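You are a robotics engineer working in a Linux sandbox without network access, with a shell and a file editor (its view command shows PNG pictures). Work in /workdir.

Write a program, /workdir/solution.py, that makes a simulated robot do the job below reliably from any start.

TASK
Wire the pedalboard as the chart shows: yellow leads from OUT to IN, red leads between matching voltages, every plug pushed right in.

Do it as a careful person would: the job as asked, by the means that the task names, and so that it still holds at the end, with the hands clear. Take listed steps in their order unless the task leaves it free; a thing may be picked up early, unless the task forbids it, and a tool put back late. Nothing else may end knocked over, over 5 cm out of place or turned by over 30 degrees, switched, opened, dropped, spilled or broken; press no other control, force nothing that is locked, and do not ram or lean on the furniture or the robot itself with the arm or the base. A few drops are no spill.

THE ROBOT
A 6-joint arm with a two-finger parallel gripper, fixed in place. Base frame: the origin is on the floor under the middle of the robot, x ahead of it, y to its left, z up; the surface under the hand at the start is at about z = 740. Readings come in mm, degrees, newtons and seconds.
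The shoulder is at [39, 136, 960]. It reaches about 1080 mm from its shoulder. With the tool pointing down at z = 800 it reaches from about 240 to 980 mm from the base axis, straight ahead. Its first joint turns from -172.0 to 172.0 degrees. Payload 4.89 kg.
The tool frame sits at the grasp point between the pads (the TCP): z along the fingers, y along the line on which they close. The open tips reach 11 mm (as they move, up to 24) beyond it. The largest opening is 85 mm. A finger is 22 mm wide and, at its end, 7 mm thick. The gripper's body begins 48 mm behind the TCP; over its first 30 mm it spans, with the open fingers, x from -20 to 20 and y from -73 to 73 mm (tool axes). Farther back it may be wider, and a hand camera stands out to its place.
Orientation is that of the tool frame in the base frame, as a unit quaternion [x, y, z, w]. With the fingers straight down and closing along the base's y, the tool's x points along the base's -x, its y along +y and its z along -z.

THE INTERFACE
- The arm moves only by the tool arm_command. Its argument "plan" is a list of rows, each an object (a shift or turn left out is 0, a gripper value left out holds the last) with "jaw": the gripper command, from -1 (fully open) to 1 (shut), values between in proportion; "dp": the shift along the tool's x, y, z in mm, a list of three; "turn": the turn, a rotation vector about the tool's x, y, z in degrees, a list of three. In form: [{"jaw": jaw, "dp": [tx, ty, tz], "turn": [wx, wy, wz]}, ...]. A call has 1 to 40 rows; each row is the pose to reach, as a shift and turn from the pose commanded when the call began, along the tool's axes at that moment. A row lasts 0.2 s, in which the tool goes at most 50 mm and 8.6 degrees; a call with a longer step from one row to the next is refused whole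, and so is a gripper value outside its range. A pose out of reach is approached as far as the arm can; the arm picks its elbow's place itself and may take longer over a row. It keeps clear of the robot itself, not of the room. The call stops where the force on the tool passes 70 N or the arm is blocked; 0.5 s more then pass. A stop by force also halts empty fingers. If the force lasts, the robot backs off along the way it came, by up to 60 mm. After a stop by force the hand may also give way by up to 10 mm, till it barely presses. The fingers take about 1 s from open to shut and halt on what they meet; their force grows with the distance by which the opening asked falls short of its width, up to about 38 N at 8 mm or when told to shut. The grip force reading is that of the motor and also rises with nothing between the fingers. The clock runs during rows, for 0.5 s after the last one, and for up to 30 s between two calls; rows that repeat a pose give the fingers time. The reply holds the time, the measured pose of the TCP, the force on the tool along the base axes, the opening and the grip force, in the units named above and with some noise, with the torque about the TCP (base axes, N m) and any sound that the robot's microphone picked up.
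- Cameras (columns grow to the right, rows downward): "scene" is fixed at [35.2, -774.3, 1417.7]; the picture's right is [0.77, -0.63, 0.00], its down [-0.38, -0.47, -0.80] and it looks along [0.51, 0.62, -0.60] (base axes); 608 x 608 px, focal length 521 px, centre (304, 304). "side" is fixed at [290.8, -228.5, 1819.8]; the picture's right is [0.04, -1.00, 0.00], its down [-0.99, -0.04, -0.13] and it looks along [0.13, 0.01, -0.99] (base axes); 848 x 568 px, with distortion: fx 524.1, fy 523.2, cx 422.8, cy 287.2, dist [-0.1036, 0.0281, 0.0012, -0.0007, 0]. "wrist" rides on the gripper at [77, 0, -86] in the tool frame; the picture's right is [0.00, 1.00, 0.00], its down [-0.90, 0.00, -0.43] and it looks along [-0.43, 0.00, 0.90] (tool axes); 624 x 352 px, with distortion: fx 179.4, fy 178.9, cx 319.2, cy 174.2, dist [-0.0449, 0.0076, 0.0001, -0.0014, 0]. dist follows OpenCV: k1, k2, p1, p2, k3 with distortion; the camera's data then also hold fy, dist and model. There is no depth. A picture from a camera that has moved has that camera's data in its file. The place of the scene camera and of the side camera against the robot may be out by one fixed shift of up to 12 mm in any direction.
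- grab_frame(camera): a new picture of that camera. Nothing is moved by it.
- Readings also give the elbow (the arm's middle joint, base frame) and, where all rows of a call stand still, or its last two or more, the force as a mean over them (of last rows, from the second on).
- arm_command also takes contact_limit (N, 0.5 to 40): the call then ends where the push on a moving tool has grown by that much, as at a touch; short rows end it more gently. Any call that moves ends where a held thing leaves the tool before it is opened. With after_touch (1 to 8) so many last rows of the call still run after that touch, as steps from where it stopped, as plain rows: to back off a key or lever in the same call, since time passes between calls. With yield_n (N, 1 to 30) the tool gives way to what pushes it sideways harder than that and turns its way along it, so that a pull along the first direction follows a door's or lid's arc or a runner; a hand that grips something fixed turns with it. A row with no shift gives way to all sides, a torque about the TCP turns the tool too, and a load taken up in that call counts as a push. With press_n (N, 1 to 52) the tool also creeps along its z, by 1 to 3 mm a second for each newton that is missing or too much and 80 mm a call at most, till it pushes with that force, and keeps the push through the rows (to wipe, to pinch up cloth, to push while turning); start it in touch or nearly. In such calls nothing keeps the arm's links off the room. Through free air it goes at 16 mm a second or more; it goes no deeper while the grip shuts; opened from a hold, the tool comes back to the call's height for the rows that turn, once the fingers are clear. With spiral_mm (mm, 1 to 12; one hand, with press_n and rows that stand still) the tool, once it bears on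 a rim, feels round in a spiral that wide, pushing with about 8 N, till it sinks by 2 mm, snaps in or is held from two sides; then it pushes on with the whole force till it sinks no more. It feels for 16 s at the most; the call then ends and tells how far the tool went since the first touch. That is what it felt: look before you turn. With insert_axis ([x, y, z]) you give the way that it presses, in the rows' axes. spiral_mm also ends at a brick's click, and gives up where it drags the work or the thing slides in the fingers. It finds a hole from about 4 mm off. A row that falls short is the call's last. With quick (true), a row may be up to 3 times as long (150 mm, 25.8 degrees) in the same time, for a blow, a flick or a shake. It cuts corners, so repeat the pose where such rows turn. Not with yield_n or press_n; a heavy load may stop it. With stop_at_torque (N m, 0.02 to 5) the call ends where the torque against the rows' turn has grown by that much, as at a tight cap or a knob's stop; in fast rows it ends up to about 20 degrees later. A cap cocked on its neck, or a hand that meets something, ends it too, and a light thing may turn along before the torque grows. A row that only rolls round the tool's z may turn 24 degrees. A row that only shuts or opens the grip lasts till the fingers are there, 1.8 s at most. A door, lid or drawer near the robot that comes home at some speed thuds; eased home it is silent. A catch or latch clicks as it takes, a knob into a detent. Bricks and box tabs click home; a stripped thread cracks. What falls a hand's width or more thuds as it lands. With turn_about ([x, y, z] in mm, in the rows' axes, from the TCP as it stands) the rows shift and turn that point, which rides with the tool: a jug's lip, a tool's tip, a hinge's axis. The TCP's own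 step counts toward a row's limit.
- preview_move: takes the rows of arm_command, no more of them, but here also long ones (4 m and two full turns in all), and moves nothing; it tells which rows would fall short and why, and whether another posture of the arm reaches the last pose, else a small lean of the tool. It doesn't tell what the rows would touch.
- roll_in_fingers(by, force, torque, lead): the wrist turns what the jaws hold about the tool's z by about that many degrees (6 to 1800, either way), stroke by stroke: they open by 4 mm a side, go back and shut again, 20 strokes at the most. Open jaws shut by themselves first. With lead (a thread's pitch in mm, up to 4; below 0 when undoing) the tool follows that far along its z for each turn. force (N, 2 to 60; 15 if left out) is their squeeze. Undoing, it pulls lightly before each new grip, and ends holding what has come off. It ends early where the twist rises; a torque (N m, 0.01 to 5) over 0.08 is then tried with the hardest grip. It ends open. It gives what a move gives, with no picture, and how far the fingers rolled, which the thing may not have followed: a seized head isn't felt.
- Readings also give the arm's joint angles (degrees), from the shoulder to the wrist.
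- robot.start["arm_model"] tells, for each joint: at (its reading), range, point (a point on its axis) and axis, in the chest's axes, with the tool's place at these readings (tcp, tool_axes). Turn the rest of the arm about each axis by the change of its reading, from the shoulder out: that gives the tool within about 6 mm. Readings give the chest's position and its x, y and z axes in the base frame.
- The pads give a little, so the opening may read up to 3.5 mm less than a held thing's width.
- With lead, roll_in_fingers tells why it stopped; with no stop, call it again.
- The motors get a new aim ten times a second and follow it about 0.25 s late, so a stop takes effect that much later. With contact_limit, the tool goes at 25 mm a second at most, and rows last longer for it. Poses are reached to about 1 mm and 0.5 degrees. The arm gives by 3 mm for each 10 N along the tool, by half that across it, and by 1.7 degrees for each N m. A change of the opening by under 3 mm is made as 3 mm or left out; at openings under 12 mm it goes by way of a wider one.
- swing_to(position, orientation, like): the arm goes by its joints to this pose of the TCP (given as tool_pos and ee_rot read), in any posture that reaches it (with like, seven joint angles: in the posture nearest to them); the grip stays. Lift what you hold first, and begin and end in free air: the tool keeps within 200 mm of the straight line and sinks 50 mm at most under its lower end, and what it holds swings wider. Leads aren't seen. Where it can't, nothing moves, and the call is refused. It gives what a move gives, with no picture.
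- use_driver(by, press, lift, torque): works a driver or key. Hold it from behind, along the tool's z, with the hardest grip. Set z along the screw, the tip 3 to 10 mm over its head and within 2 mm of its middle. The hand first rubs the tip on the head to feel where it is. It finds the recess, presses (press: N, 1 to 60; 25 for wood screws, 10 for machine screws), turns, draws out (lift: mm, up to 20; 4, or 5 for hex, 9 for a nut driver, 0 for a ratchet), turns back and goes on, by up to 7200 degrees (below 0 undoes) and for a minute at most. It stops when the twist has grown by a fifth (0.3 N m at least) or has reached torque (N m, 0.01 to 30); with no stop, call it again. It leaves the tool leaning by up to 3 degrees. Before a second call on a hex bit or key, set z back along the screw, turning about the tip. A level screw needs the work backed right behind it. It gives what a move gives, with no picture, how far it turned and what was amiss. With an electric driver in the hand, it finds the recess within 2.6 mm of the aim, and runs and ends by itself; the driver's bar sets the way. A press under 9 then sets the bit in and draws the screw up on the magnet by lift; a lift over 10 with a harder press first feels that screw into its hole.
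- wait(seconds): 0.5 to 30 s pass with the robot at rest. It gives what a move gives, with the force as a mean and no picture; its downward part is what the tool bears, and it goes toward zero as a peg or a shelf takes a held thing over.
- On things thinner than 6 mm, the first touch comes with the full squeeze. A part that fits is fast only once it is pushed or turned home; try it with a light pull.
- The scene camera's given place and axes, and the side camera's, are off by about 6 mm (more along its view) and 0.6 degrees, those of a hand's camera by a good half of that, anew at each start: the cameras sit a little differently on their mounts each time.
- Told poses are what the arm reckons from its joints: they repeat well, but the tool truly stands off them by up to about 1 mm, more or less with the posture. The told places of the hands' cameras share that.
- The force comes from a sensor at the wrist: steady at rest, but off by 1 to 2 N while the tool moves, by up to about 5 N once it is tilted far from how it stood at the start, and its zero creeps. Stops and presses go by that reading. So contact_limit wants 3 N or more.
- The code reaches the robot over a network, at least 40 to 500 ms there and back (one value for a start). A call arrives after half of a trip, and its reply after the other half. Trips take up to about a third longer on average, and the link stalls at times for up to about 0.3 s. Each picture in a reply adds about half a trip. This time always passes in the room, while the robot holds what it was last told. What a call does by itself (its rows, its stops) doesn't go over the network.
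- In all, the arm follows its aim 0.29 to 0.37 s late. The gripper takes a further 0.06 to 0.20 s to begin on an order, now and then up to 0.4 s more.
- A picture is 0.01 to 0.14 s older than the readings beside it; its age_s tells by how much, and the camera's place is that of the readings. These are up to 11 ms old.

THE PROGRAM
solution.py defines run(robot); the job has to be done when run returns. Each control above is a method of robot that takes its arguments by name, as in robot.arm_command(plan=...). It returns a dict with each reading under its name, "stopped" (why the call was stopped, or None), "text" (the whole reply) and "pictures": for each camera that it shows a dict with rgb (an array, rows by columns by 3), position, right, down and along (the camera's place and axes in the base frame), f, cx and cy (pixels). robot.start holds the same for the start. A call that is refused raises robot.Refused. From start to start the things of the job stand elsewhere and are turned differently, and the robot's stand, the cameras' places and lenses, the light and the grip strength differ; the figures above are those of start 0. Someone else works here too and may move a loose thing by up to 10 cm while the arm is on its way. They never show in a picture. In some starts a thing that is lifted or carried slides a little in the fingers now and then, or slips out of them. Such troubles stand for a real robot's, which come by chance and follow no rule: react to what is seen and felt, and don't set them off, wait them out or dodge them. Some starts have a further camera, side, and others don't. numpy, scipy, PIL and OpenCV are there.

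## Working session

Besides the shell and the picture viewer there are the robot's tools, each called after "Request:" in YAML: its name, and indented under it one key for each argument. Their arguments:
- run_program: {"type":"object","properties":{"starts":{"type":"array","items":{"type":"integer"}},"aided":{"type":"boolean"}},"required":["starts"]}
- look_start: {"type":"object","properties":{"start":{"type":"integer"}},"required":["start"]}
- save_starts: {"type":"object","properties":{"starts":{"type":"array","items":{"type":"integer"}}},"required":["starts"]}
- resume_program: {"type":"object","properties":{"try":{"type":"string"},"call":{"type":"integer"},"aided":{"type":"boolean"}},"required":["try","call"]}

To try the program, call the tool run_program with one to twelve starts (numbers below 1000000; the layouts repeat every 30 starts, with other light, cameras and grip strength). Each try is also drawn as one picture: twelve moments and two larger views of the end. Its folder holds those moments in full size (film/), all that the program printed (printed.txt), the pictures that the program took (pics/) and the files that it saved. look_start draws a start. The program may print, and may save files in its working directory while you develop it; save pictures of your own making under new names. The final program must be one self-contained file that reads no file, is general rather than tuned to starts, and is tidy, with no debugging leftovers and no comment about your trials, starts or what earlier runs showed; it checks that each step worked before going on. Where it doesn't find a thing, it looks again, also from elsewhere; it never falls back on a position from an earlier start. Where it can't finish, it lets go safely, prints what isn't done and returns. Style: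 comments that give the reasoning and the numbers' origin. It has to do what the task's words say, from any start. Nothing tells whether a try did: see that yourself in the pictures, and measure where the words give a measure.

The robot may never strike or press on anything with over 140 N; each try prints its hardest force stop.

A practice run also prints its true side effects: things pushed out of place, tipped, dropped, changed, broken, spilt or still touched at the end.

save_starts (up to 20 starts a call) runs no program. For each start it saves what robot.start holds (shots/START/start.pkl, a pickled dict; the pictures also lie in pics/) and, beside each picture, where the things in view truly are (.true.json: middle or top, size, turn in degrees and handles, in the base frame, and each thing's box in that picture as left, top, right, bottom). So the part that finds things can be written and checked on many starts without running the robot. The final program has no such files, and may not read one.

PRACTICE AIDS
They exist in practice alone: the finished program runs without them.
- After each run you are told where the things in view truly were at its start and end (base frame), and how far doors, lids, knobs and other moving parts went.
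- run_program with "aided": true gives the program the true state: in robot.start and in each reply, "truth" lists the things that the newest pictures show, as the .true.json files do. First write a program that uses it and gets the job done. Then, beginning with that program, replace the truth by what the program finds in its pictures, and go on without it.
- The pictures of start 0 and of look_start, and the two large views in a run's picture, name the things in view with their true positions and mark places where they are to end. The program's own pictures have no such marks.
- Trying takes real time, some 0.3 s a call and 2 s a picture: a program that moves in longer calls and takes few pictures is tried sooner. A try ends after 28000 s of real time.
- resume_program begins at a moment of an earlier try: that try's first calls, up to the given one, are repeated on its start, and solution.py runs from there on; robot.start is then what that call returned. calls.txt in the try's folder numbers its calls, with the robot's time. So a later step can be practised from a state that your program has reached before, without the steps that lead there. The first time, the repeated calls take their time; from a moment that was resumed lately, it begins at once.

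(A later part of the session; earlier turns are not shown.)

```bash
cd /workdir && cat src/30_model.py src/35_plan.py
```

```text
# ---------------------------------------------------------------------------------------------
# The arm and the room as shapes, to plan with. Poses are (position, rotation matrix), also stacked.
# ---------------------------------------------------------------------------------------------
# Link lengths, from the joint axes in robot.start['arm_model'].
SHOULDER = np.array([60.0, 0.0, 960.0])
UPPER_ARM, FOREARM, FOREARM_SIDE, WRIST_SIDE, WRIST_LINK, HAND = 425.0, 392.0, 7.0, 134.0, 100.0, 242.0

TIP = 24.0                      # the nearly shut fingers reach this far past the TCP
PAD = 11.0                      # half of a finger's width
OPEN = 85.0
CAMERA = np.array([77.0, 0.0, -86.0])
TOOL_DOWN = np.diag([1.0, -1.0, -1.0])


def hand_rotation(azimuth, pitch, tilt=0.0):
    """The camera on the side azimuth; the fingers swung from straight down toward it by pitch."""
    angles = np.stack(np.broadcast_arrays(azimuth, tilt, -np.asarray(pitch, float)), -1)
    return Rotation.from_euler('ZXY', angles, degrees=True).as_matrix() @ TOOL_DOWN


class Posture:
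    """The arm's elbow-up posture for tool poses, and whether it can take them with room to spare."""

    def __init__(self, position, rot):
        z = rot[..., 2]
        self.wrist = position - HAND * z
        reach = self.wrist - SHOULDER
        radius = np.maximum(np.hypot(reach[..., 0], reach[..., 1]), WRIST_SIDE + 1)
        self.pan = azimuth_of(reach) - np.degrees(np.arcsin(WRIST_SIDE / radius))
        out, side = heading(self.pan), heading(self.pan + 90.0)
        link = unit(np.cross(z, side))
        self.roll = np.degrees(np.arctan2(np.sum(np.cross(-link, rot[..., 0]) * z, -1),
                                          np.sum(-link * rot[..., 0], -1)))
        self.knuckle = self.wrist - WRIST_LINK * link
        self.forearm_end = self.knuckle - (WRIST_SIDE - FOREARM_SIDE) * side
        ahead, above = np.sum((self.knuckle - SHOULDER) * out, -1), self.knuckle[..., 2] - SHOULDER[2]
        self.span = span = np.hypot(ahead, above)
        cosine = (UPPER_ARM ** 2 + span ** 2 - FOREARM ** 2) / (2 * UPPER_ARM * span)
        rise = np.arctan2(above, ahead) + np.arccos(np.clip(cosine, -1, 1))
        self.elbow = (SHOULDER + FOREARM_SIDE * side
                      + UPPER_ARM * (np.cos(rise)[..., None] * out + np.sin(rise)[..., None] * UP))
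        # Folded tighter than 185 mm the wrist meets the shoulder; 817 mm is the stretched arm.
        self.possible = ((span > 185) & (span < 800) & (ahead > 120) & (np.abs(self.roll) < 171)
                         & (np.abs(np.sum(z * side, -1)) < 0.94))

    def balls(self):
        """Centres and radii of balls round the wrist's housings and the forearm."""
        forearm = self.elbow - self.forearm_end
        centres = [self.knuckle, (self.knuckle + self.forearm_end) / 2, (self.knuckle + self.wrist) / 2]
        centres += [self.forearm_end + share * forearm for share in (0.0, 0.2, 0.45)]
        return np.stack(centres, -2), np.array([62.0, 48.0, 48.0, 62.0, 45.0, 45.0])


def tip_reach(opening):
    """The fingers move on an arc: wide open they reach 11 mm past the TCP."""
    return TIP - 13.0 * (max(opening - 10.0, 0.0) / 75.0) ** 2


def hand_balls(opening):
    """Balls (x, y, z, radius) that make up the hand in the tool frame; the first 24 are the pads."""
    tip, gap = tip_reach(opening), opening / 2
    balls = [(x, s * (gap + 3.5), tip - back, 3.5)
             for s in (-1, 1) for x in (-7.5, 0, 7.5) for back in (3.5, 11, 19, 27)]
    for s in (-1, 1):
        for x in (-1, 1):
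            balls += [(5 * x, s * (gap + 8), tip - 38, 8), (6 * x, s * (gap + 14), tip - 52, 13),
                      (7 * x, s * (0.3 * opening + 32), -45, 13),
                      (5 * x, s * (0.12 * opening + 47), -66, 15)]
        balls += [(0, 22 * s, -66, 20), (-47, 7 * s, -103, 19), (-47, 7 * s, -122, 19)]   # palm, box
    balls += [(0, 0, z, 40) for z in (-105, -130, -160, -195)] + [(0, 0, -242, 50), (0, 0, -265, 48)]
    balls += [(82, 0, -97, 21), (64, 0, -117, 12), (48, 0, -134, 12)]                 # camera, stalk
    return np.array(balls, float)


def segment_distance(points, start, end):
    along = end - start
    share = np.clip((points - start) @ along / (along @ along + 1e-9), 0, 1)
    return np.linalg.norm(points - start - share[..., None] * along, axis=-1)


def box_distance(points, middle, half):
    out = np.abs(points - middle) - half
    return np.linalg.norm(np.maximum(out, 0), axis=-1) + np.minimum(out.max(-1), 0)


Clearance = namedtuple('Clearance', 'pads rest table cords')


class Room:
    """What the arm has to keep clear of."""

    def __init__(self, board, chart):
        self.board, self.chart = board, chart
        self.seated = {}        # socket name: the kind of plug that is home in it

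    @property
    def table(self):
        return self.board.origin[2] - BOARD_HEIGHT

    def plug_in(self, name, kind):
        """A plug as it stands when it is home in this socket."""
        return Plug(kind, self.board.socket(name) + kind.barrel / 2 * UP, -UP)

    def board_distance(self, points):
        local = self.board.to_local(points)
        distance = box_distance(local, (0, -3, PLATE_HEIGHT - BOARD_HEIGHT - 10), (214, 107, 10))
        distance = np.minimum(distance, box_distance(local, (0, 68, -30), (130, 25, 30)))
        # The pedals are alike and symmetric, so fold them all onto one half of one.
        local[..., 0] = np.abs(np.abs(np.abs(local[..., 0]) - 105.6) - 52.8)
        distance = np.minimum(distance, box_distance(local, (0, -42.5, -30), (44, 58, 30)))
        distance = np.minimum(distance, box_distance(local, (16, -49, 5), (3, 3, 5)) - 5.5)    # knob
        return np.minimum(distance, box_distance(local, (0, -90, 7), (1, 1, 7)) - 7.5)   # footswitch

    def chart_distance(self, points):
        """To the wedge that the chart fills, and to the wall, which is no nearer than its foot."""
        u, v, z = np.moveaxis(self.chart.to_local(points), -1, 0)
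        lean = np.radians(CHART_LEAN)
        out = np.stack([np.abs(u) - CHART_HALF_WIDTH, z * np.sin(lean) - v * np.cos(lean),
                        z - CHART_LENGTH * np.cos(lean)], -1)
        wedge = np.linalg.norm(np.maximum(out, 0), axis=-1) + np.minimum(out.max(-1), 0)
        foot = self.chart.to_base([[s * CHART_HALF_WIDTH, 185.0, 0] for s in (-1, 1)])
        return np.minimum(wedge - 8.0, foot[:, 0].max() - points[..., 0])     # 8: its pose's error

    def distance(self, points, loose=(), skip=()):
        """To the nearest hard thing above the table: with these loose plugs, without those sockets'."""
        distance = np.minimum(self.board_distance(points), self.chart_distance(points))
        for name, kind in self.seated.items():
            if name not in skip:
                foot = self.board.socket(name)
                distance = np.minimum(distance, segment_distance(
                    points, foot, foot + (kind.barrel + 3) * UP) - kind.radius)
        for plug in loose:
            distance = np.minimum(distance, segment_distance(points, plug.tip, plug.tail) - plug.kind.radius)
        return distance

    def cord_distance(self, points, skip=()):
        """To the cords of the plugs that are in. They give way, but shouldn't be caught."""
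        distance = np.full(points.shape[:-1], 999.0)
        local = self.board.to_local(points)
        for pair in PATCHES:        # the stiff yellow ones stand as arches
            count = sum(name in self.seated for name in pair)
            if count and not set(pair) & set(skip):
                middle = (SOCKETS[pair[0]][0] + SOCKETS[pair[1]][0]) / 2
                half = (26, 6, 45) if count == 2 else (34, 14, 55)
                distance = np.minimum(distance, box_distance(local, (middle, 0, 80), half))
        for name, kind in self.seated.items():      # the red ones bend over just above the boot
            if kind is RED and name not in skip:
                distance = np.minimum(distance, box_distance(local, (*SOCKETS[name], 46), (3, 3, 6)) - 5)
        return distance

    def tangle(self, points):
        """How deep the points are in the space where finished power leads may stand in loops."""
        depth = np.zeros(points.shape[:-1])
        for pair in FEEDS:
            if all(name in self.seated for name in pair):
                ends = [self.board.socket(name) + 70 * UP for name in pair]
                depth = np.maximum(depth, 90 - segment_distance(points, *ends))
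        return depth

    def clearance(self, position, rot, opening, loose=(), skip=()):
        """How far the pads and the rest of the arm keep off hard things, how far the pads are over
        the table and the hand from the cords; all of it -99 where the arm can't take the pose."""
        balls = hand_balls(opening)
        posture = Posture(position, rot)
        arm_centres, arm_radii = posture.balls()
        hand = position[..., None, :] + balls[:, :3] @ np.swapaxes(rot, -1, -2)
        centres, radii = np.concatenate([hand, arm_centres], -2), np.concatenate([balls[:, 3], arm_radii])
        gaps = self.distance(centres, loose, skip) - radii
        heights = centres[..., 2] - self.table - radii
        found = [gaps[..., :24], np.minimum(gaps, heights)[..., 24:], heights[..., :24],
                 self.cord_distance(hand, skip) - balls[:, 3]]
        return Clearance(*(np.where(posture.possible, part.min(-1), -99.0) for part in found))


def hand_angles(position, rot):
    """hand_rotation's angles, the azimuth in the turn that the last joint's stops allow."""
    azimuth, tilt, pitch = Rotation.from_matrix(rot @ TOOL_DOWN).as_euler('ZXY', degrees=True).T
    posture = Posture(position, rot)
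    natural = posture.pan + 180.0 - posture.roll
    return np.stack([natural + wrap(azimuth - natural), -pitch, tilt], -1)


def interpolate(poses, step=45.0, turn=8.0):
    """Poses along straight legs through those given (the first left out), each a row's worth."""
    positions, rots = [], []
    for (p0, r0), (p1, r1) in zip(poses, poses[1:]):
        a0, a1 = hand_angles(p0, r0), hand_angles(p1, r1)
        count = int(np.ceil(max(np.linalg.norm(p1 - p0) / step, np.linalg.norm(a1 - a0) / turn, 0.1)))
        while True:
            shares = np.arange(count + 1)[:, None] / count
            leg = hand_rotation(*(a0 + shares * (a1 - a0)).T)
            turns = Rotation.from_matrix(np.swapaxes(leg[:-1], 1, 2) @ leg[1:]).magnitude()
            if np.degrees(turns.max()) <= turn + 0.2:
                break
            count += 1
        positions.append((p0 + shares * (p1 - p0))[1:])
        rots.append(leg[1:])
    return np.concatenate(positions), np.concatenate(rots)


def viewpoint(target, distance, azimuth, pitch, tilt=0.0):
    """The pose from which the hand camera sees the target a little clear of the fingertips."""
    rot = hand_rotation(azimuth, pitch, tilt)
    sight = np.array([-np.sin(np.radians(12.0)), 0.0, np.cos(np.radians(12.0))])
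    return target - rot @ (CAMERA + distance * sight), rot


def grasp_pose(plug, side, angle, depth):
    """The hand on a plug: its z at angle to the plug's axis, leaning out to side, camera outmost.

    One corner of each pad passes the axis by depth (on the table that can be the radius at most).
    The other corner is the lowest part of the hand once the plug is upright, so it stays a few
    mm behind the barrel's face.
    """
    sine, cosine = np.sin(np.radians(angle)), np.cos(np.radians(angle))
    z, x = cosine * plug.axis - sine * side, sine * plug.axis + cosine * side
    spare = min(plug.kind.barrel - 23.0, 5.0)
    corner = plug.face - min(2 * PAD * sine + spare, plug.kind.barrel - 5.0) * plug.axis - depth * side
    return corner - TIP * z + PAD * x, axes(z, x)


def upright_pose(held, face, azimuth):
    """The pose that holds a plug pin down with its face at a point, the hand leaning to azimuth."""
    rot = hand_rotation(azimuth, -np.degrees(np.arctan2(held.axis[0], held.axis[2])))
    return face - rot @ held.face, rot


def lying_pose(held, middle, azimuth):
    """The pose that lays a plug flat with its middle at a point, its pin toward azimuth."""
    angle = np.degrees(np.arctan2(held.axis[0], held.axis[2]))
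    rot = hand_rotation(azimuth + 180.0 * (angle < 0), np.copysign(90.0, angle) - angle)
    return middle - rot @ held.middle, rot


def shifted(pose, by):
    return pose[0] + by, pose[1]


# ---------------------------------------------------------------------------------------------
# Planning: routes, viewpoints, grasps, and where to lay things.
# ---------------------------------------------------------------------------------------------
GRASP_ANGLES = (36.0, 42.0, 48.0, 55.0)     # steeper suits the table, flatter suits the sockets
FETCH_ANGLES = (55.0, 72.0, 90.0)           # from either end, for a plug that is only to be moved
APPROACH = 45.0                             # the last, straight part of the way to a plug

Grasp = namedtuple('Grasp', 'score pose approach direct')
Lean = namedtuple('Lean', 'score azimuth')
Load = namedtuple('Load', 'plug anchor hang', defaults=(None, 0.0))


def work_opening(kind):
    """6 mm to spare on each side of a barrel."""
    return 2 * kind.radius + 12.0


def route_slack(room, positions, rots, opening, load, skip):
    """How much room there is at each pose of a route, for the arm and for what it carries.

    The table counts as higher by the leads on it, and cords count less than hard things.
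    """
    free = room.clearance(positions, rots, opening, skip=skip)
    slack = [free.pads + 2, free.rest - 2, np.maximum(free.table - 12, np.minimum(free.table, 2)),
             np.maximum(free.cords, 0.3 * free.cords) + 6]
    if load:
        tip, tail = positions + rots @ load.plug.tip, positions + rots @ load.plug.tail
        slack += [room.distance(tip, skip=skip), tip[:, 2] - room.table, room.cord_distance(tip, skip) + 6]
        if load.anchor is not None:
            slack.append(load.plug.kind.cord - 10 - np.linalg.norm(tail - load.anchor, axis=1))
        if load.hang:
            below = positions[:, None] - np.linspace(0.5, 1.0, 4)[:, None] * load.hang * UP
            gaps = np.minimum(room.distance(below), room.cord_distance(below))
            slack.append(np.maximum(np.minimum(gaps, below[..., 2] - room.table).min(1) - 8, 0))
    return np.min(slack, 0)


def route_cost(room, corners, opening, load=None, skip=()):
    """Infinite if the route through these poses is tighter on the way than at its ends."""
    positions, rots = interpolate([corners[0], *corners], 15.0, 4.0)
    slack = route_slack(room, positions, rots, opening, load, skip)
    if slack[3:].min(initial=9.0) < np.clip(min(slack[0], slack[-1]), -8.0, 2.0) - 2.0:
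        return np.inf
    # The arm cuts corners at speed, so 20 mm of room is worth a detour.
    return (len(slack) + 2 * len(corners) + 0.03 * np.sum(np.maximum(20 - slack, 0) ** 2)
            + 0.1 * room.tangle(positions + TIP * rots[..., 2]).sum())


def cheapest(room, routes, opening, load=None, skip=()):
    """The best of some routes, without its first pose; None if none of them is free."""
    costs = [route_cost(room, corners, opening, load, skip) for corners in routes]
    return routes[np.argmin(costs)][1:] if np.isfinite(min(costs)) else None


def turning_along(points, first, last, rest=None, share=0.0):
    """Poses along a chain of points, the hand's angles going from first to last. If rest is given
    (azimuths at both ends, pitch), they pass through that, which takes this share of the way."""
    lengths = np.cumsum([0.0, *np.linalg.norm(np.diff(points, axis=0), axis=1) + 1e-3])
    knots, angles = [0.0, 1.0], [first, last]
    if rest:
        knots, angles = [0.0, share, 1 - share, 1.0], [first, (rest[0], rest[2], 0), (rest[1], rest[2], 0), last]
    stops = np.union1d(lengths / lengths[-1], knots)
    positions = np.stack([np.interp(stops, lengths / lengths[-1], column) for column in np.transpose(points)], 1)
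    return list(zip(positions, hand_rotation(*(np.interp(stops, knots, column) for column in np.transpose(angles)))))


def plan_route(room, start, goal, opening, load=None, skip=(), via=()):
    """The corners of the cheapest of some up-across-down routes, or None if none of them is free.

    Near the robot the arm reaches best with the fingers straight down, and far from it with the
    hand leaning toward it, so some routes pass through these postures.
    """
    first, last = hand_angles(*start), hand_angles(*goal)
    heights = [(z, z) for z in room.board.origin[2] + np.array([-99, 50, 110, 170, 230, 300])]
    heights += [(start[0][2] + a, goal[0][2] + b) for a, b in ((40, 40), (100, 0), (0, 100), (40, 150))]
    heights = {(max(low, start[0][2]), max(high, goal[0][2])) for low, high in heights}
    turns = [(None, 0.0), *itertools.product([(first[0], last[0], 0.0), (180.0, 180.0, -35.0)], (0.01, 0.35))]
    routes = []
    for (low, high), turn in itertools.product(sorted(heights), turns):
        corners = turning_along([(*start[0][:2], low), *via, (*goal[0][:2], high)], first, last, *turn)
        routes.append([start, *corners[int(low == start[0][2]):len(corners) - int(high == goal[0][2])], goal])
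    return (cheapest(room, routes, opening, load, skip)
            or cheapest(room, detours(start, goal, via), opening, load, skip))


def detours(start, goal, via):
    """Routes for far out, where the stretched arm can't turn the hand: it turns nearer the robot."""
    routes = []
    for nearer, higher, lift in grid((120, 240), (80, 160, 240), (5, 50, 110)):
        ends = [position + higher * UP - nearer * unit((position - SHOULDER) * (1, 1, 0))
                for position in (start[0], *via, goal[0])]
        if via:
            ends[0][2] = ends[1][2] = via[0][2]
        routes.append([start, shifted(start, lift * UP), *turning_along(ends, hand_angles(*start), hand_angles(*goal)),
                       shifted(goal, lift * UP), goal])
    return routes


def plan_carry(room, start, goal, load):
    """The route for a power lead's second plug: up over the first, round, and down from behind.

    A slack cord beside a leaning hand catches on the fingers' knuckles. So the hand stays upright,
    with the cord hanging below it, until the cord's other end is at its back.
    """
    first, last = hand_angles(*start), hand_angles(*goal)
    u, v, _ = room.board.to_local([load.anchor, goal[0]]).T
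    routes = []
    for height, pitch in itertools.product((255.0, 220.0, 185.0), (10.0, 0.0, -12.0)):
        apex = room.board.to_base([u[0], v[0], height])
        behind = room.board.to_base([u.mean(), v.max() + 20, 175.0])
        routes.append([start, (apex, hand_rotation(first[0], pitch)), (apex, hand_rotation(last[0], pitch)),
                       (behind, hand_rotation(last[0], min(pitch, last[1] / 2))), shifted(goal, 100 * UP), goal])
    return next((corners[1:] for corners in routes if np.isfinite(route_cost(room, corners, 12.0, load))), None)


def plan_view(room, target, distance, opening, now, wish):
    """The free pose with a clear sight of the target that scores most, by wish(sights) less the
    hand's turn to get there; None if there is none."""
    angles = grid(np.arange(0, 360, 15), np.arange(-45, 46, 15))
    poses = viewpoint(target, distance, *angles.T)
    sights = unit(target - poses[0] - poses[1] @ CAMERA)
    slack = route_slack(room, *poses, opening, None, ())
    line = target - sights[:, None] * np.linspace(18, distance, 16)[:, None]
    turns = np.abs(hand_angles(*poses) - hand_angles(*now)).sum(1)
    score = (wish(sights) - turns / 600 - 0.03 * np.maximum(25 - slack, 0) - 0.03 * room.tangle(poses[0])
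             - 0.15 * np.maximum(8 - room.distance(line).min(1), 0) - 0.02 * np.maximum(Posture(*poses).span - 740, 0))
    best = np.argmax(np.where(slack > 8, score, -np.inf))
    return (poses[0][best], poses[1][best]) if slack[best] > 8 else None


def plan_lean(room, held, name, wish, spread):
    """A score, and the azimuth near wish to which the hand can lean while it plugs in here;
    None if there is no room for it."""
    leans = wish + np.arange(-spread, spread + 1, 7.5)
    faces = room.board.socket(name) + np.array([0.0, 20.0, 45.0])[:, None, None] * UP
    positions, rots = upright_pose(held, faces, leans)
    free = room.clearance(positions, np.broadcast_to(rots, (3, *rots.shape)), 2 * held.kind.radius + 8, skip=(name,))
    slack = np.min([free.pads + 4, free.rest, np.maximum(free.cords, 0.3 * free.cords) + 8], (0, 1))
    stretch = np.maximum(heading(leans)[:, 0], 0)       # leaning away from the robot
    score = np.where(slack > 3, np.minimum(slack, 10) - 0.03 * np.abs(leans - wish) - 6 * stretch, -np.inf)
    return Lean(score.max(), leans[np.argmax(score)]) if slack.max() > 3 else None


def plan_grasp(room, plug, name, loose, views, wish=None, skip=()):
    """The best direct grasp (one to put the plug into this socket with), else the best of any kind;
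    None if there is none. The steepest would bring the camera down on the pack at an outlet."""
    reversed_plug = Plug(plug.kind, plug.middle, -plug.axis)
    for direct, ends, angles in ((True, [plug], GRASP_ANGLES[:-1] if name in OUTLETS else GRASP_ANGLES),
                                 (False, [plug, reversed_plug], FETCH_ANGLES)):
        depths = (10.0, plug.kind.radius - 0.7, plug.kind.radius - 2.0)
        grasps = [Grasp(*best_side(room, *choice, loose, views, wish, skip), direct)
                  for choice in itertools.product(ends, angles, depths)]
        best = max(grasps, key=lambda grasp: grasp.score)
        if np.isfinite(best.score):
            return best
    return None


def best_side(room, plug, angle, depth, loose, views, wish, skip):
    """Score, pose and approach of the best way round a plug to take it, the hand near the azimuth wish."""
    kind = plug.kind
    up, aside = axes(plug.axis, UP + 1e-3 * room.board.v).T[:2]
    turns = np.radians([0.0] if plug.middle[2] < room.table + 20 else np.arange(0.0, 360.0, 15.0))
    sides = np.cos(turns)[:, None] * up + np.sin(turns)[:, None] * aside
    positions, rots = grasp_pose(plug, sides, angle, depth)
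    approaches = APPROACH * unit(sides + UP)
    way = positions + np.array([0.0, 0.3, 0.65, 1.0])[:, None, None] * approaches
    free = room.clearance(way, np.broadcast_to(rots, (4, *rots.shape)), work_opening(kind), loose, skip)
    free = Clearance(*np.min(free, 1))
    score = (1.5 * np.minimum(free.pads, 4) + 0.8 * np.minimum(free.rest, 12) + 0.3 * np.minimum(free.cords, 0)
             + 1.2 * min(depth, kind.radius) + 0.3 * depth - 0.15 * angle)
    if wish is not None:
        score -= 0.06 * np.abs(wrap(azimuth_of(rots[..., 0]) - wish))
    # Cords that lie where the pads come down would be pinched along.
    landing = grid((-PAD, -PAD / 2), (-1, 1), (TIP - 6, TIP)) * (1, work_opening(kind) / 2, 1)
    landing = positions[:, None] + landing @ np.swapaxes(rots, 1, 2)
    score -= 8 * (clutter(views, landing) * (landing[..., 2] < room.table + 12)).max(1)
    score = np.where((free.pads > -1.0) & (free.rest > 2) & (free.table > 0) & (rots[:, 2, 2] < -0.25),
                     score, -np.inf)
    index = np.argmax(score)
    return score[index], (positions[index], rots[index]), approaches[index]


def ease_of_taking(room, plug, name, loose, spread):
    """How well a plug that is to be laid like this can be taken, should its cord turn it by spread."""
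    grasps = [plan_grasp(room, Plug(plug.kind, plug.middle - 15 * plug.axis, heading(azimuth_of(plug.axis) + turn)),
                         name, loose, []) for turn in (-spread, 0, spread)]
    return np.mean([grasp.score if grasp and grasp.direct else -10.0 for grasp in grasps])


def plan_put_down(room, held, name, now, loose, views):
    """Poses that lay a whole lead on a bare part of the table, its cord trailing; None if there is none."""
    kind, places = held.kind, []
    trail = kind.cord / 2 + 30
    area = box_points((-trail, -60, -kind.radius), (60, 60, -kind.radius), 6)
    for u, v, turn in grid((-440, -380, -320, -260, 260, 320, 380, 440), np.arange(-180, 181, 45), range(0, 360, 30)):
        plug = Plug(kind, room.board.to_base([u, v, kind.radius - BOARD_HEIGHT]), heading(room.board.facing + turn))
        spot = plug.middle + area @ axes(UP, plug.axis).T
        if room.distance(spot[::7]).min() > 5:
            places.append((150 * bare(views, spot).mean() - np.linalg.norm(plug.middle - now) / 40, plug))
    ways = []
    for score, plug in sorted(places, key=lambda place: -place[0]):
        down = lying_pose(held, plug.middle + 1.5 * UP, azimuth_of(plug.axis))
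        way = [shifted(down, kind.hang * UP - 0.6 * trail * plug.axis), shifted(down, 25 * UP - 15 * plug.axis), down]
        if route_slack(room, *interpolate([way[0], *way], 15.0), work_opening(kind), None, ()).min() > 0:
            ways.append((score + 2 * ease_of_taking(room, plug, name, loose, 35), way))
        if len(ways) == 30:
            break
    return max(ways, key=lambda way: way[0])[1] if ways else None


def plan_laying(room, first, second, loose, views, held=None):
    """Where a power lead's free end can lie while the other is in the first socket, and be picked up.

    Dragged behind the plug that is held, it comes to lie 240 mm away, pointing away. The cord
    has to leave the hand at its back, so the hand must be able to lean the other way.
    """
    socket, best = room.board.socket(first), None
    for away in heading(room.board.facing + np.arange(0.0, 360.0, 7.5)):
        plug = Plug(RED, np.append((socket + 240 * away)[:2], room.table + RED.radius), away)
        spot = plug.middle + box_points((-40, -20, 0), (70, 20, 0), 4) @ axes(UP, away).T
        cord = socket + np.linspace(15, 150, 20)[:, None] * away + 35 * UP
        # Nearer the robot than the pedals, the table may end.
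        if (room.board.to_local(spot)[:, 1].min() < -110 or room.distance(spot).min() < 5
                or min(room.distance(cord).min(), room.cord_distance(cord).min()) < 6):
            continue
        lean = plan_lean(room, held, first, azimuth_of(-away), 60) if held else Lean(0.0, None)
        if lean:
            score = ease_of_taking(room, plug, second, loose, 15) - 60 * clutter(views, spot).mean() + 0.5 * lean.score
            if best is None or score > best[0]:
                best = score, plug


def plan_drag(room, held, laid, hover):
    """Poses that lower a hanging plug to the table beyond laid, tip it over and drag it there."""
    touch = laid.tip + 25 * laid.axis
    tipped, end = touch + (RED.hang - 40) * UP - 15 * laid.axis, hover[0] + 12 * UP
    points = [touch + (RED.hang + 20) * UP, tipped, 0.3 * tipped + 0.7 * end, end]
    last, ways = hand_angles(*hover), []
    for share, pitch in itertools.product((0.0, 0.5, 1.0), (last[1], 0.0)):
        first = (last[0] + share * (180.0 - last[0]), pitch, 0.0)
        way = [*turning_along(points[:3], first, last), (points[3], hover[1]), hover]
        slack = route_slack(room, *interpolate([way[0], *way], 15.0, 4.0), 12.0, Load(held), ())
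        if slack.min() > 1:
            ways.append((share + np.mean(np.maximum(20 - slack, 0)), len(ways), way))
    return min(ways)[2] if ways else None
```

```bash
cd /workdir && cat src/40_arm.py src/20_plugs.py src/dev.py
```

```text
# ---------------------------------------------------------------------------------------------
# The robot.
# ---------------------------------------------------------------------------------------------
class Setback(Exception):
    """A step didn't work; whoever catches this looks again and makes a new plan."""


class Arm:
    """Absolute poses on top of the robot's relative rows. pose is the one last commanded."""

    def __init__(self, robot):
        self.robot = robot
        self.reading = robot.start
        self.pose = self.measured
        self.opening = OPEN
        self.astray = False         # whether the robot's commanded pose may be off ours
        self.tare = np.zeros(3)     # the force reading with nothing touched
        self.snapped = False        # whether a plug was heard to snap home since this was reset
        self.correction, self.gains = np.zeros(6), 1.0      # of the hand camera

    @property
    def measured(self):
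        return (np.array(self.reading['tool_pos'], float),
                Rotation.from_quat(self.reading['ee_rot']).as_matrix())

    @property
    def force(self):
        return np.array(self.reading.get('mean force', self.reading['ft_force']), float)

    @property
    def load(self):
        return self.force - self.tare

    @property
    def width(self):
        return self.reading['gripper_width']

    def rows(self, positions, rots):
        position, rot = self.pose
        turns = Rotation.from_matrix(rot.T @ rots).as_rotvec(degrees=True)
        return [{'dp': shift.tolist(), 'turn': turn.tolist(), 'jaw': 1.0 - 2.0 * self.opening / OPEN}
                for shift, turn in zip((positions - position) @ rot, turns)]

    def command(self, positions, rots, **options):
        """One call. True if it ran through all of its rows."""
        try:
            self.reading = self.robot.arm_command(plan=self.rows(positions, rots), **options)
        except self.robot.Refused as refusal:
            raise Setback(f'a move was refused ({refusal})') from None
        self.snapped |= any(line.startswith('heard') and 'snap' in line
                            for line in self.reading['text'].splitlines())
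        whole = not self.reading['stopped'] and 'out of reach' not in self.reading['text']
        self.pose = positions[-1], rots[-1]
        if not whole or 'press_n' in options:
            self.pose, self.astray = self.measured, True
        trace(self, len(positions), options)  # DEV
        return whole

    def resync(self):
        """In free air: counts from where the tool is, which takes out the arm's 1 mm of error.

        After a stop our commanded pose may be off the robot's, turn and all.
        """
        if self.astray:
            self.shift(np.zeros(3), settle=2)
            log('RESYNC', (self.measured[0] - self.pose[0]).round(1))  # DEV
        self.pose = self.measured if self.astray else (self.measured[0], self.pose[1])
        self.astray = False

    def move(self, *poses, step=45.0, turn=8.0, settle=0, **options):
        """Straight legs through the poses. True if the arm got there without a stop."""
        positions, rots = interpolate([self.pose, *poses], step, turn)
        order = np.concatenate([np.arange(len(positions)), np.full(settle, len(positions) - 1)])
        while len(order):
            # A call takes 40 rows, and a row's turn is ambiguous from half a turn on.
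            turned = Rotation.from_matrix(self.pose[1].T @ rots[order[:40]]).magnitude() > np.radians(170)
            count = np.argmax(turned) if turned.any() else 40
            if not self.command(positions[order[:count]], rots[order[:count]], **options):
                return False
            order = order[count:]
        return True

    def shift(self, by, **options):
        return self.move((self.pose[0] + by, self.pose[1]), **options)

    def grip(self, opening):
        self.opening = opening
        self.shift(np.zeros(3), settle=1)

    def look(self, camera='wrist'):
        reply = self.robot.grab_frame(camera=camera)
        picture = reply['pictures'][camera]
        self.truth = reply.get('truth')  # DEV
        keep(self, picture, camera)  # DEV
        return self.view(picture, camera)

    def view(self, picture, camera):
        if camera != 'wrist':
            return View(picture)
        return View(picture, (self.measured, self.width), self.correction, self.gains)


# ---------------------------------------------------------------------------------------------
# Finding plugs.
# ---------------------------------------------------------------------------------------------
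@dataclass(eq=False)
class Plug:
    """middle is the middle of the barrel, axis points to the pin."""
    kind: Kind
    middle: np.ndarray
    axis: np.ndarray
    quality: float = 1.0

    @property
    def face(self):
        return self.middle + self.kind.barrel / 2 * self.axis

    @property
    def tip(self):
        return self.face + self.kind.pin * self.axis

    @property
    def tail(self):
        return self.middle - (self.kind.barrel / 2 + self.kind.boot) * self.axis

    def moved(self, by):
        return Plug(self.kind, self.middle + by, self.axis, self.quality)

    def to_base(self, pose):
        return Plug(self.kind, pose[0] + pose[1] @ self.middle, pose[1] @ self.axis, self.quality)

    def to_tool(self, pose):
        return Plug(self.kind, (self.middle - pose[0]) @ pose[1], self.axis @ pose[1], self.quality)


def apart(plug, other):
    """Whether these are two plugs, and not two sightings of one."""
    return np.linalg.norm(plug.middle - other.middle) > 10


def white_balance(views, board):
    """Gains that take a camera's colour cast off, judged by the bare table round the board."""
    spots = board.to_base(grid(np.arange(-380, 381, 20), np.arange(-130, 180, 20), [-BOARD_HEIGHT]))
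    spots = spots[box_distance(board.to_local(spots), (0, 0, -BOARD_HEIGHT), (240, 130, 1)) > 0]
    colours = []
    for view in views:
        pixels = view.project(spots)
        colours.append(sample(view.rgb, pixels[view.shows(pixels)]))
    colours = np.concatenate(colours) + 1.0
    wood = np.median(colours / colours[:, 1:2], 0)
    return (np.array(RGB['wood']) / RGB['wood'][1] / wood).astype(np.float32)


def ramp(values, low, high):
    return np.clip((values - low) / (high - low), 0, 1)


def colour_map(view, kind):
    """For each pixel: how much it has the lead's colour, and how much the boot's (both 0 to 1).

    Ratios are used, so that shade doesn't matter. Each ramp runs from what the table or the
    orange pedal give to what the lead gives.
    """
    if kind not in view.cache:
        r, g, b = np.moveaxis(view.rgb * view.gains, -1, 0)
        bright = np.maximum(np.maximum(r, g), b)
        scale = bright + 12
        if kind is YELLOW:
            colour = ramp((np.minimum(r, g) - b) / scale, 0.30, 0.54) * ramp(g / (r + 1), 0.62, 0.72)
        else:
            colour = ramp((r - np.maximum(g, b)) / scale, 0.22, 0.55) * ramp((g - b) / scale, 0.32, 0.22)
        around = cv2.GaussianBlur(cv2.dilate(bright, np.ones((9, 9))), (0, 0), 3)
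        dark = ramp(bright / (around + 1), 0.7, 0.35) * (1 - colour)
        view.cache[kind] = np.stack([colour, dark], -1).astype(np.float32)
    return view.cache[kind]


def plug_quality(views, kind, middles, directions):
    """How much like a plug the pictures look at these poses: about 1 for a real one.

    The barrel has to be coloured and the strips beside it and past its ends not, and the boot
    and the cord's start have to be where they belong.
    """
    half, r = kind.barrel / 2, kind.radius
    barrel = grid(np.linspace(-half + 3, half - 3, 5), (-0.55 * r, 0, 0.55 * r))
    sides = grid(np.linspace(-half + 2, half - 2, 4), (-r - 2.5, r + 2.5))
    ends = grid((-half - 5, half + 5), (-0.7 * r, 0, 0.7 * r))
    boot = grid((-half - 5, -half - 7.5), (0,))
    cord = grid((-half - kind.boot - 3, -half - kind.boot - 6), (0,))
    spots = np.concatenate([barrel, sides, ends, boot, cord])
    splits = np.cumsum([len(barrel), len(sides), len(ends), len(boot)])
    total, count, worst = 0.0, 0, 9.0
    for view in views:
        across = unit(np.cross(directions, middles - view.position))
        pixels = view.project(middles[..., None, :] + spots[:, :1] * directions[..., None, :]
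                              + spots[:, 1:] * across[..., None, :])
        inner, beside, past, black, thin = (part.mean(-2) for part in
                                            np.split(sample(colour_map(view, kind), pixels), splits, -2))
        score = (0.7 * (inner[..., 0] - beside[..., 0] - 0.7 * past[..., 0])
                 + inner[..., 0] * (0.2 * black[..., 1] + 0.15 * thin[..., 0]))
        shown = view.shows(pixels[..., :len(barrel), :]).all(-1)
        total, count = total + score * shown, count + shown
        worst = np.minimum(worst, np.where(shown, score, 9.0))
    return np.where(count >= min(len(views), 2), 0.7 * total / np.maximum(count, 1) + 0.3 * worst, 0.0)


def pixel_rays(view, pixels):
    """Unit rays through pixels, in the base frame."""
    matrix = np.array([[view.focal[0], 0, view.centre[0]], [0, view.focal[1], view.centre[1]], [0, 0, 1]])
    flat = cv2.undistortPoints(pixels.reshape(-1, 1, 2).astype(float), matrix, np.asarray(view.dist))[:, 0]
    return unit(np.column_stack([flat, np.ones(len(flat))])) @ view.rot.T


def outline_misfit(plug, view, rays, seen):
    """The barrel and the boot, drawn with soft edges along these rays, less what is seen there."""
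    kind, offset = plug.kind, plug.middle - view.position
    cosine = rays @ plug.axis
    sine = np.sqrt(np.maximum(1 - cosine ** 2, 0.02))
    aside = np.abs(np.cross(rays, plug.axis) @ offset) / sine       # from the axis to each ray
    along = (cosine * (rays @ offset) - offset @ plug.axis) / sine ** 2
    soft = 2.5 * np.linalg.norm(offset) / view.focal[0]             # edges are 2.5 pixels wide

    def cylinder(middle, half, radius):
        bulge = np.sqrt(np.maximum(radius ** 2 - aside ** 2, 0)) * np.abs(cosine)
        past_end = (np.abs(along - middle) - half) * sine - bulge
        return ramp(radius - aside, -soft / 2, soft / 2) * ramp(-past_end, -soft / 2, soft / 2)

    barrel = cylinder(0.0, kind.barrel / 2, kind.radius)
    boot = cylinder(-(kind.barrel + kind.boot) / 2, kind.boot / 2, 0.55 * kind.radius) * (1 - barrel)
    return np.concatenate([barrel - seen[:, 0], 0.4 * (boot - seen[:, 1])])


def fit_plug(views, plug, moves, turns, stiffness=0.02):
    """Fits a plug to its outline, moving it only along the moves and turning it toward the turns."""
    kind, data = plug.kind, []
    for view in views:
        ends = view.project(np.array([plug.face, plug.tail]))
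        reach = (kind.radius + 5) * view.focal[0] / np.linalg.norm(plug.middle - view.position) * 1.3
        low, high = (ends.min(0) - reach).astype(int), (ends.max(0) + reach).astype(int)
        if view.shows(view.project(plug.middle)) and (high - low).max() < 250:
            pixels = np.stack(np.meshgrid(*map(np.arange, low, high)), -1).reshape(-1, 2).astype(float)
            pixels = pixels[(segment_distance(pixels, *ends) < reach) & view.shows(pixels)]
            data.append((view, pixel_rays(view, pixels), sample(colour_map(view, kind), pixels)))
    if not data:
        return Plug(kind, plug.middle, plug.axis, 0.0)

    def posed(values):      # a turn is counted as mm at 20 mm from the middle
        return Plug(kind, plug.middle + values[:len(moves)] @ moves,
                    unit(plug.axis + values[len(moves):] @ turns / 20.0))

    def misfit(values):
        return np.concatenate([outline_misfit(posed(values), *d) for d in data] + [stiffness * values])

    fitted = posed(least_squares(lambda x: misfit(x - 10), np.full(len(moves) + len(turns), 10.0),
                                 diff_step=0.01, xtol=1e-3, ftol=1e-4, max_nfev=20).x - 10)
    fitted.quality = float(plug_quality(views, kind, fitted.middle, fitted.axis))
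    return fitted


def fit_free(views, plug):
    across = axes(plug.axis, np.array([0.6, 0.48, 0.64])).T[:2]
    return fit_plug(views, plug, np.eye(3), across)


def fit_lying(views, plug):
    return fit_plug(views, plug, np.eye(3)[:2], unit(np.cross(plug.axis, UP))[None])


def barrel_outline(view, plug):
    """Pixels on a barrel's outline, as seen from its cord's side, and the way outward at each."""
    half, radius = plug.kind.barrel / 2, plug.kind.radius
    frame = axes(plug.axis, view.position - plug.middle)
    sides = grid((-87, 87), np.linspace(4 - half, half - 4, 8))       # angle round it, place along it
    rims = np.concatenate([grid((-45, -30, -15, 15, 30, 45), (half,)), grid((115, 125, 235, 245), (-half,))])

    def pixels_of(spots):
        return view.project(plug.middle + (radius * heading(spots[:, 0]) + spots[:, 1:] * UP) @ frame.T)

    pixels = pixels_of(np.concatenate([sides, rims]))
    normals = unit((pixels_of(np.concatenate([sides + (0, 0.1), rims + (1, 0)])) - pixels)[:, ::-1] * (1, -1))
    return pixels, normals * np.sign(np.sum(normals * (pixels - view.project(plug.middle)), 1))[:, None]


def fit_hanging(view, plug):
    """A hanging plug from one view. Its size tells its distance, so its edges are measured finely:
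    each from how the colour passes from inside to outside, which blur doesn't shift."""
    across = axes(plug.axis, view.position - plug.middle).T[:2]
    toward = unit((view.position - plug.middle) * (1, 1, 0))
    steps, values = np.linspace(-3, 3, 25), np.zeros(5)

    def posed(values):
        return Plug(plug.kind, plug.middle + values[:3], unit(plug.axis + values[3:] @ across / 20), plug.quality)

    for _ in range(4):
        pixels, normals = barrel_outline(view, posed(values))
        profile = sample(view.rgb, pixels[:, None] + steps[:, None] * normals[:, None])
        outside = profile[:, -4:].mean(1)
        contrast = profile[:, :4].mean(1) - outside
        inside = np.sum((profile.mean(1) - outside) * contrast, 1) / (np.sum(contrast ** 2, 1) + 1)
        edges = pixels + normals * ((inside - 0.5) * 6.25 + 0.18)[:, None]      # 0.18: its dim border
        weights = np.minimum(np.linalg.norm(contrast, axis=1) / 100, 1) * view.shows(pixels)

        def misfit(values):     # it hardly leans toward the camera or away from it
            errors = np.sum((barrel_outline(view, posed(values))[0] - edges) * normals, 1)
            return np.append(weights * errors, 10 * posed(values).axis @ toward)

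        values = least_squares(misfit, values, loss='soft_l1', f_scale=0.3).x
    return posed(values)


def blob_response(views, kind, points):
    """How much there is a blob of the colour, as thick as a barrel, at each point in all views."""
    response, count = np.full(len(points), 9.0), 0
    for view in views:
        pixels = view.project(points)
        shown = view.shows(pixels)
        if shown.any():
            size = kind.radius * view.focal[0] / np.median(np.linalg.norm(points[shown] - view.position, axis=1))
            colour = colour_map(view, kind)[..., 0]
            blobs = cv2.GaussianBlur(colour, (0, 0), 0.8 * size) - cv2.GaussianBlur(colour, (0, 0), 3 * size)
            response = np.where(shown, np.minimum(response, sample(blobs, pixels)), response)
            count = count + shown
    return np.where(count >= min(len(views), 2), response, 0.0)


def find_plugs(views, kind, points, lying, most=12):
    """The plugs whose barrels are near any of the points, the clearest first.

    If they are taken to be lying on the table, one view will do; otherwise it takes two.
    """
    if lying:
        directions, nudges = heading(np.arange(0.0, 360.0, 10.0)), grid(*[(-4, -2, 0, 2, 4)] * 2, (0,))
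    else:
        index = np.arange(240) + 0.5        # evenly over the sphere, on a golden-angle spiral
        height = 1 - index / 120
        directions = heading(137.508 * index) * np.sqrt(1 - height ** 2)[:, None] + height[:, None] * UP
        nudges = np.concatenate([np.zeros((1, 3)), 3.5 * np.eye(3), -3.5 * np.eye(3)])
    response = blob_response(views, kind, points)
    points, response = points[response > 0.2], response[response > 0.2]
    plugs = []
    for _ in range(3 * most):
        if not len(points) or len(plugs) >= most:
            break
        peak = points[np.argmax(response)]
        middles, tried = np.broadcast_arrays((peak + nudges)[:, None], directions[None])
        scores = plug_quality(views, kind, middles, tried)
        best = np.unravel_index(np.argmax(scores), scores.shape)
        spent = np.linalg.norm(points - peak, axis=1) < 11
        if scores[best] > 0.35:
            plug = (fit_lying if lying else fit_free)(views, Plug(kind, middles[best], tried[best]))
            if plug.quality > 0.5 and all(apart(plug, other) for other in plugs):
                plugs.append(plug)
                spent |= segment_distance(points, plug.face, plug.tail) < kind.radius + 3
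        points, response = points[~spent], response[~spent]
    return sorted(plugs, key=lambda p: -p.quality)


def axial_offset(view, plug, reach=14.0):
    """How much farther along its axis a plug is than was thought; None if it isn't there.

    The step from the barrel to the black boot shows on their centre line against any background.
    """
    kind, half = plug.kind, plug.kind.barrel / 2
    sight = view.position - (plug.middle - half * plug.axis)
    frame = axes(plug.axis, sight)
    rim = kind.radius if sight @ plug.axis > 0 else 0.65 * kind.radius    # from behind: the boot's
    step, boot, barrel = 0.25, 20, 32           # 5 mm of the boot and 8 mm of the barrel are compared
    offsets = np.arange(-reach - boot * step, reach + barrel * step, step)
    local = grid((rim,), (-1.2, 0, 1.2), offsets - half).reshape(3, -1, 3)
    pixels = view.project(plug.middle + local @ frame.T)
    r, g, b = (sample(view.rgb, pixels) * view.gains).mean(0).T
    strength = np.minimum(r, g) - b if kind is YELLOW else r - np.maximum(g, b)
    colour = sample(colour_map(view, kind), pixels)[..., 0].mean(0)
    bright = np.maximum(r, g)
    best = None
    for i in range(boot, len(offsets) - barrel):
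        behind, ahead = slice(i - boot, i - 4), slice(i + 4, i + barrel)
        if (colour[ahead].mean() > 0.6 and strength[behind].mean() < 0.45 * strength[ahead].mean()
                and bright[behind].mean() < 0.6 * bright[ahead].mean() and view.shows(pixels[1, i])):
            rise = strength[i:i + 6].mean() - strength[i - 6:i].mean()
            if best is None or rise > best[0]:
                best = rise, offsets[i] - step / 2


def clutter(views, points):
    """For each point: how much of a lead, of either colour, the views show there (0 to 1)."""
    most = np.zeros(points.shape[:-1])
    for view in views:
        pixels = view.project(points)
        for kind in (YELLOW, RED):
            most = np.maximum(most, sample(colour_map(view, kind), pixels)[..., 0] * view.shows(pixels))
    return most


def bare(views, points):
    """For each point: 1 if the last view that shows it has bare table there, 0 if not, else 0.5."""
    result = np.full(points.shape[:-1], 0.5)
    for view in views:
        pixels = view.project(points)
        unlike = np.abs(tints(sample(view.rgb, pixels) * view.gains) - tints(RGB['wood']))[..., :2].max(-1)
        result = np.where(view.shows(pixels), ramp(unlike, 0.07, 0.04), result)
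    return result


def box_points(low, high, step):
    ranges = [np.arange(a, b + 0.1, step) for a, b in zip(low, high)]
    return np.stack(np.meshgrid(*ranges, indexing='ij'), -1).reshape(-1, 3)


import pickle as _pk, time as _tm
_KEPT=[0]; _T=[_tm.time(),_tm.process_time()]
_LOG=[None]
def log(*a):
    if _LOG[0] is None: _LOG[0]=open('log.txt','a',buffering=1)
    print(*a,file=_LOG[0])
_STD=('time','tool_pos','ee_rot','ft_force','torque','gripper_width','gripper_force','joint angles','elbow','chest position','chest axes',"joints allow a turn about the tool's z of",'mean force')
def trace(arm,n,options):
    L=arm.reading; extra=[l[:150] for l in L['text'].split('\n') if l.split(':')[0] not in _STD+('stops so far',)]
    o={k:(np.round(v,2).tolist() if not isinstance(v,bool) else v) for k,v in options.items() if k!='insert_axis'}
    now=[_tm.time(),_tm.process_time()]
    log('   t%.0f (%.1f/%.1f) %dr'%(L['time'],now[0]-_T[0],now[1]-_T[1],n),o or '','p',L['tool_pos'],'F',arm.force.round(1).tolist(),'w',L['gripper_width'],'e%.1f/%.2f'%(np.linalg.norm(arm.measured[0]-arm.pose[0]),np.degrees(Rotation.from_matrix(arm.measured[1].T@arm.pose[1]).magnitude())),extra or '')
    _T[:]=now
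def keep(arm,picture,camera):
    _KEPT[0]+=1
    d={k:v for k,v in picture.items() if k!='rgb'}
    d['jpg']=cv2.imencode('.png',picture['rgb'])[1]
    d.update(camera=camera,correction=arm.correction,gains=arm.gains,tool=arm.measured,width=arm.width,time=arm.reading['time'],truth=getattr(arm,'truth',None))
    _pk.dump(d,open('k%03d.pkl'%_KEPT[0],'wb')); log('   k%03d'%_KEPT[0],camera)

def show(room,p):
    m=room.board.to_local(p.middle); a=p.axis@room.board.rot
    return '(%.0f %.0f %.1f az%.0f el%.0f q%.2f)'%(*m,np.degrees(np.arctan2(-a[0],a[1]))%360,np.degrees(np.arcsin(a[2])),p.quality)

def _true(job,p):
    T=[t for t in (getattr(job.arm,'truth',None) or []) if t['name'].startswith(p.kind.colour) and t['name'].endswith('plug')]
    c=p.middle+p.axis*(10 if p.kind is YELLOW else 0)
    T=[t for t in T if np.linalg.norm(t['centre']-c)<25]
    return (min(T,key=lambda t:np.linalg.norm(t['centre']-c)),c) if T else (None,c)
def in_hand(job):
    t,c=_true(job,job.held.to_base(job.arm.measured)); r=job.arm.measured[1]
    return '' if t is None else 'true: out %.1f up %.1f tilt %d'%((t['centre']-c)@unit(r[:,0]*(1,1,0)),(t['centre']-c)[2],t['tilt'])
def true_miss(job,p):
    t,c=_true(job,p)
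    return '' if t is None else 'err %s at %s tilt %d'%(((c-t['centre'])@job.room.board.rot).round(1),job.room.board.to_local(t['centre']).round(),t['tilt'])
```

```bash
cd /workdir && cat lg.py dl.py ed.py && ls && python3 lg.py 21_45 -s | grep -n -B14 -A6 'not home' | cut -c1-190 | head -70
```

```text
import sys,glob,re,signal
signal.signal(signal.SIGPIPE,signal.SIG_DFL)
# lg.py RUN_START [from_k to_k] [-t] : compact log; -t with the calls
n=sys.argv[1].split('_'); d=glob.glob('runs/%03d_start%s'%(int(n[0]),n[1]))[0]
a=[int(x) for x in sys.argv[2:] if x.isdigit()] or [0,9999]; T='-t' in sys.argv
k=0; call=0; out=[]
for l in open(d+'/log.txt'):
    l=l.rstrip()
    m=re.match(r'   k(\d+)',l)
    if m: k=int(m[1]); call+=1; continue
    if l.startswith('   t'):
        call+=1
        l=re.sub(r"'stops so far[^']*'(, )?",'',l).replace('[]','')
        if a[0]<=k<=a[1] and (T or ("['" in l and 'snap' not in l)): print('   c%d'%call,re.sub(r'\(.*?/.*?\) ','',l.strip(),count=1)[:170])
    elif a[0]<=k<=a[1] and (T or not l.startswith(("STANDING","INSPECT","PUSH","RESYNC","BOARD AT","HOLD","PROBE")) or "-s" in sys.argv): print('k%d c%d'%(k,call),l.replace('np.float64','').replace("'",'')[:170])
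import glob,pickle,sys
exec(''.join(open(f).read() for f in sorted(glob.glob('/workdir/src/[0-9]*.py'))))
def log(*a): print(*a)
def rundir(n):
    n=str(n).split('_'); return glob.glob('/workdir/runs/%03d_start%s'%(int(n[0]),n[1] if len(n)>1 else '*'))[0]
def kept(n,k,corr=None):
    d=pickle.load(open(rundir(n)+'/k%03d.pkl'%k,'rb')); d['rgb']=cv2.imdecode(d['jpg'],1)
    w=d['camera']=='wrist'
    v=View(d,(d['tool'],d['width']) if w else None,(d['correction'] if corr is None else corr) if w else np.zeros(6),d.get('gains',1.0) if w else 1.0); v.d=d; return v
def save(ims,cols,name='a',sc=1):
    ims=[cv2.resize(np.clip(i,0,255).astype(np.uint8),None,fx=sc,fy=sc,interpolation=cv2.INTER_CUBIC if sc>=1 else cv2.INTER_AREA) for i in ims]
    while len(ims)%cols: ims.append(ims[0]*0)
    out=np.vstack([np.hstack(ims[i:i+cols]) for i in range(0,len(ims),cols)])
    cv2.imwrite(f'/workdir/v/{name}.jpg',out[...,::-1] if out.ndim==3 else out,[1,90]); print(out.shape)
def show(room,p):
    m=room.board.to_local(p.middle); a=p.axis@room.board.rot
    return '(%.0f %.0f %.1f az%.0f el%.0f q%.2f)'%(*m,np.degrees(np.arctan2(-a[0],a[1]))%360,np.degrees(np.arcsin(a[2])),p.quality)
import re
def room_of(n,seated=()):
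    t=open(rundir(n)+'/log.txt').read(); m=re.search(r'CAL \[(.*?)\] (\S+)',t)
    B=pickle.load(open('/workdir/boards.pkl','rb')); s=int(str(n).split('_')[1])%30
    room=Room(Frame([float(x) for x in m[1].split()],float(m[2])),Frame(*B[s][2:]))
    for nm in seated: room.seated[nm]=YELLOW if any(nm in p for p in PATCHES) else RED
    return room
def upto(nm):
    a=[x for p in PATCHES+FEEDS for x in p]; return a[:a.index(nm)]
def plug_at(room,kind,u,v,z,az,el=0):
    return Plug(kind,room.board.to_base([u,v,z]),heading(room.board.facing+az)*np.cos(np.radians(el))+np.sin(np.radians(el))*UP)
def why(room,start,goal,opening=24.,load=None):
    for nm,p in (('start',start),('goal',goal)):
        po=Posture(*p); print(' ',nm,room.board.to_local(p[0]).round(),p[0].round(),hand_angles(*p).round(),'span %.0f roll %.0f pan %.0f'%(po.span,po.roll,po.pan),np.round(room.clearance(*p,opening),0))
    r=plan_route(room,start,goal,opening,load); print('  route',r and len(r))
def job_at(room,pose,opening=24.):
    class A: pass
    j=Job.__new__(Job); j.room=room; j.arm=A(); j.arm.opening=opening; j.arm.pose=pose; j.arm.resync=lambda:None; j.arm.look=lambda:None; j.held=None; j.loose=[]; j.scans=[]
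    j.move=lambda *a,**k:None
    return j
def sub(f,a,b,n=1):
    f='src/'+f; s=open(f).read(); assert s.count(a)>=1,(f,a); open(f,'w').write(s.replace(a,b,n))
def between(f,a,b,new):
    f='src/'+f; s=open(f).read(); i=s.index(a); j=s.index(b,i) if b else len(s); open(f,'w').write(s[:i]+new+s[j:])
H,B,P,M,L,A,J='00_head.py','10_board.py','20_plugs.py','30_model.py','35_plan.py','40_arm.py','50_job.py'
__pycache__
boards.pkl
build.sh
cam.py
d_force.py
d_none.py
d_res.py
d_seat.py
d_survey.py
dl.py
drops.pkl
ed.py
ks.py
leads.pkl
lg.py
lib0.py
m.py
m2.py
m3.py
m4.py
mkres.py
mont.py
o0.txt
o1.txt
pics
pre2.py
pre25.py
runs
shots
solution.py
src
src_v1
src_v2
src_v3
src_v4
start0
t1.py
t10.py
t11.py
t12.py
t13.py
t14.py
t15.py
t16.py
t17.py
t18.py
t19.py
t2.py
t20.py
t3.py
t4.py
t5.py
t6.py
t7.py
t8.py
t9.py
v
139-k79 c279 PUSH 0.0 [-1.6  1.2  8.2] False
140-k79 c280 PUSH 0.0 [-2.2  1.5 16.1] False
141-k79 c281 PUSH 3.5 [ 0.7  0.8 16.3] True
142-k80 c285 STANDING 15V 0.125 -0.6 1.02
143-k81 c288 SCAN red -238 197 [(-259 174 -59.5 az69 el0 q1.02)]
144-k82 c290 FIT 2 (-260 174 -60.6 az70 el1 q1.04)
145-k83 c292 FIT 3 (-259 175 -60.8 az69 el-1 q1.04)
146-k83 c292 GRASP 8.3 [71. 42.  0.] 48.0 True
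147-k84 c303 HOLD -0.875
148-k84 c305 PROBE -1.1 -2.6 [-0.5  0.6  9.5]
149-k84 c306 PUSH 1.6 [-3.1  0.6 14.4] False
150-k84 c307 PUSH 2.4 [-0.5 -1.1 17.8] False
151-k85 c309 HOLD -0.125
152-k86 c312 STANDING TREMOLO DC -9.375 -1.7 0.3
153:k86 c313 SETBACK (15V, TREMOLO DC) the plug is not home in TREMOLO DC
154-k89 c321 BOARD AT [-0.3 -0.   0. ] 0.19 14 [1.6 6.7 0. ]
155-k90 c323 STANDING TREMOLO DC -5.875 -0.2 0.64
156-k90 c323 GRASP 20.4 [182. -36.   0.] 36.0 True
157-k90 c325 SETBACK (15V, TREMOLO DC) something is in the way
158-k91 c327 RESYNC [-0.1  0.1  0. ]
159-k93 c331 BOARD AT [0.2 0.  0. ] -0.06 14 [ 2.5 -4.   0. ]
```

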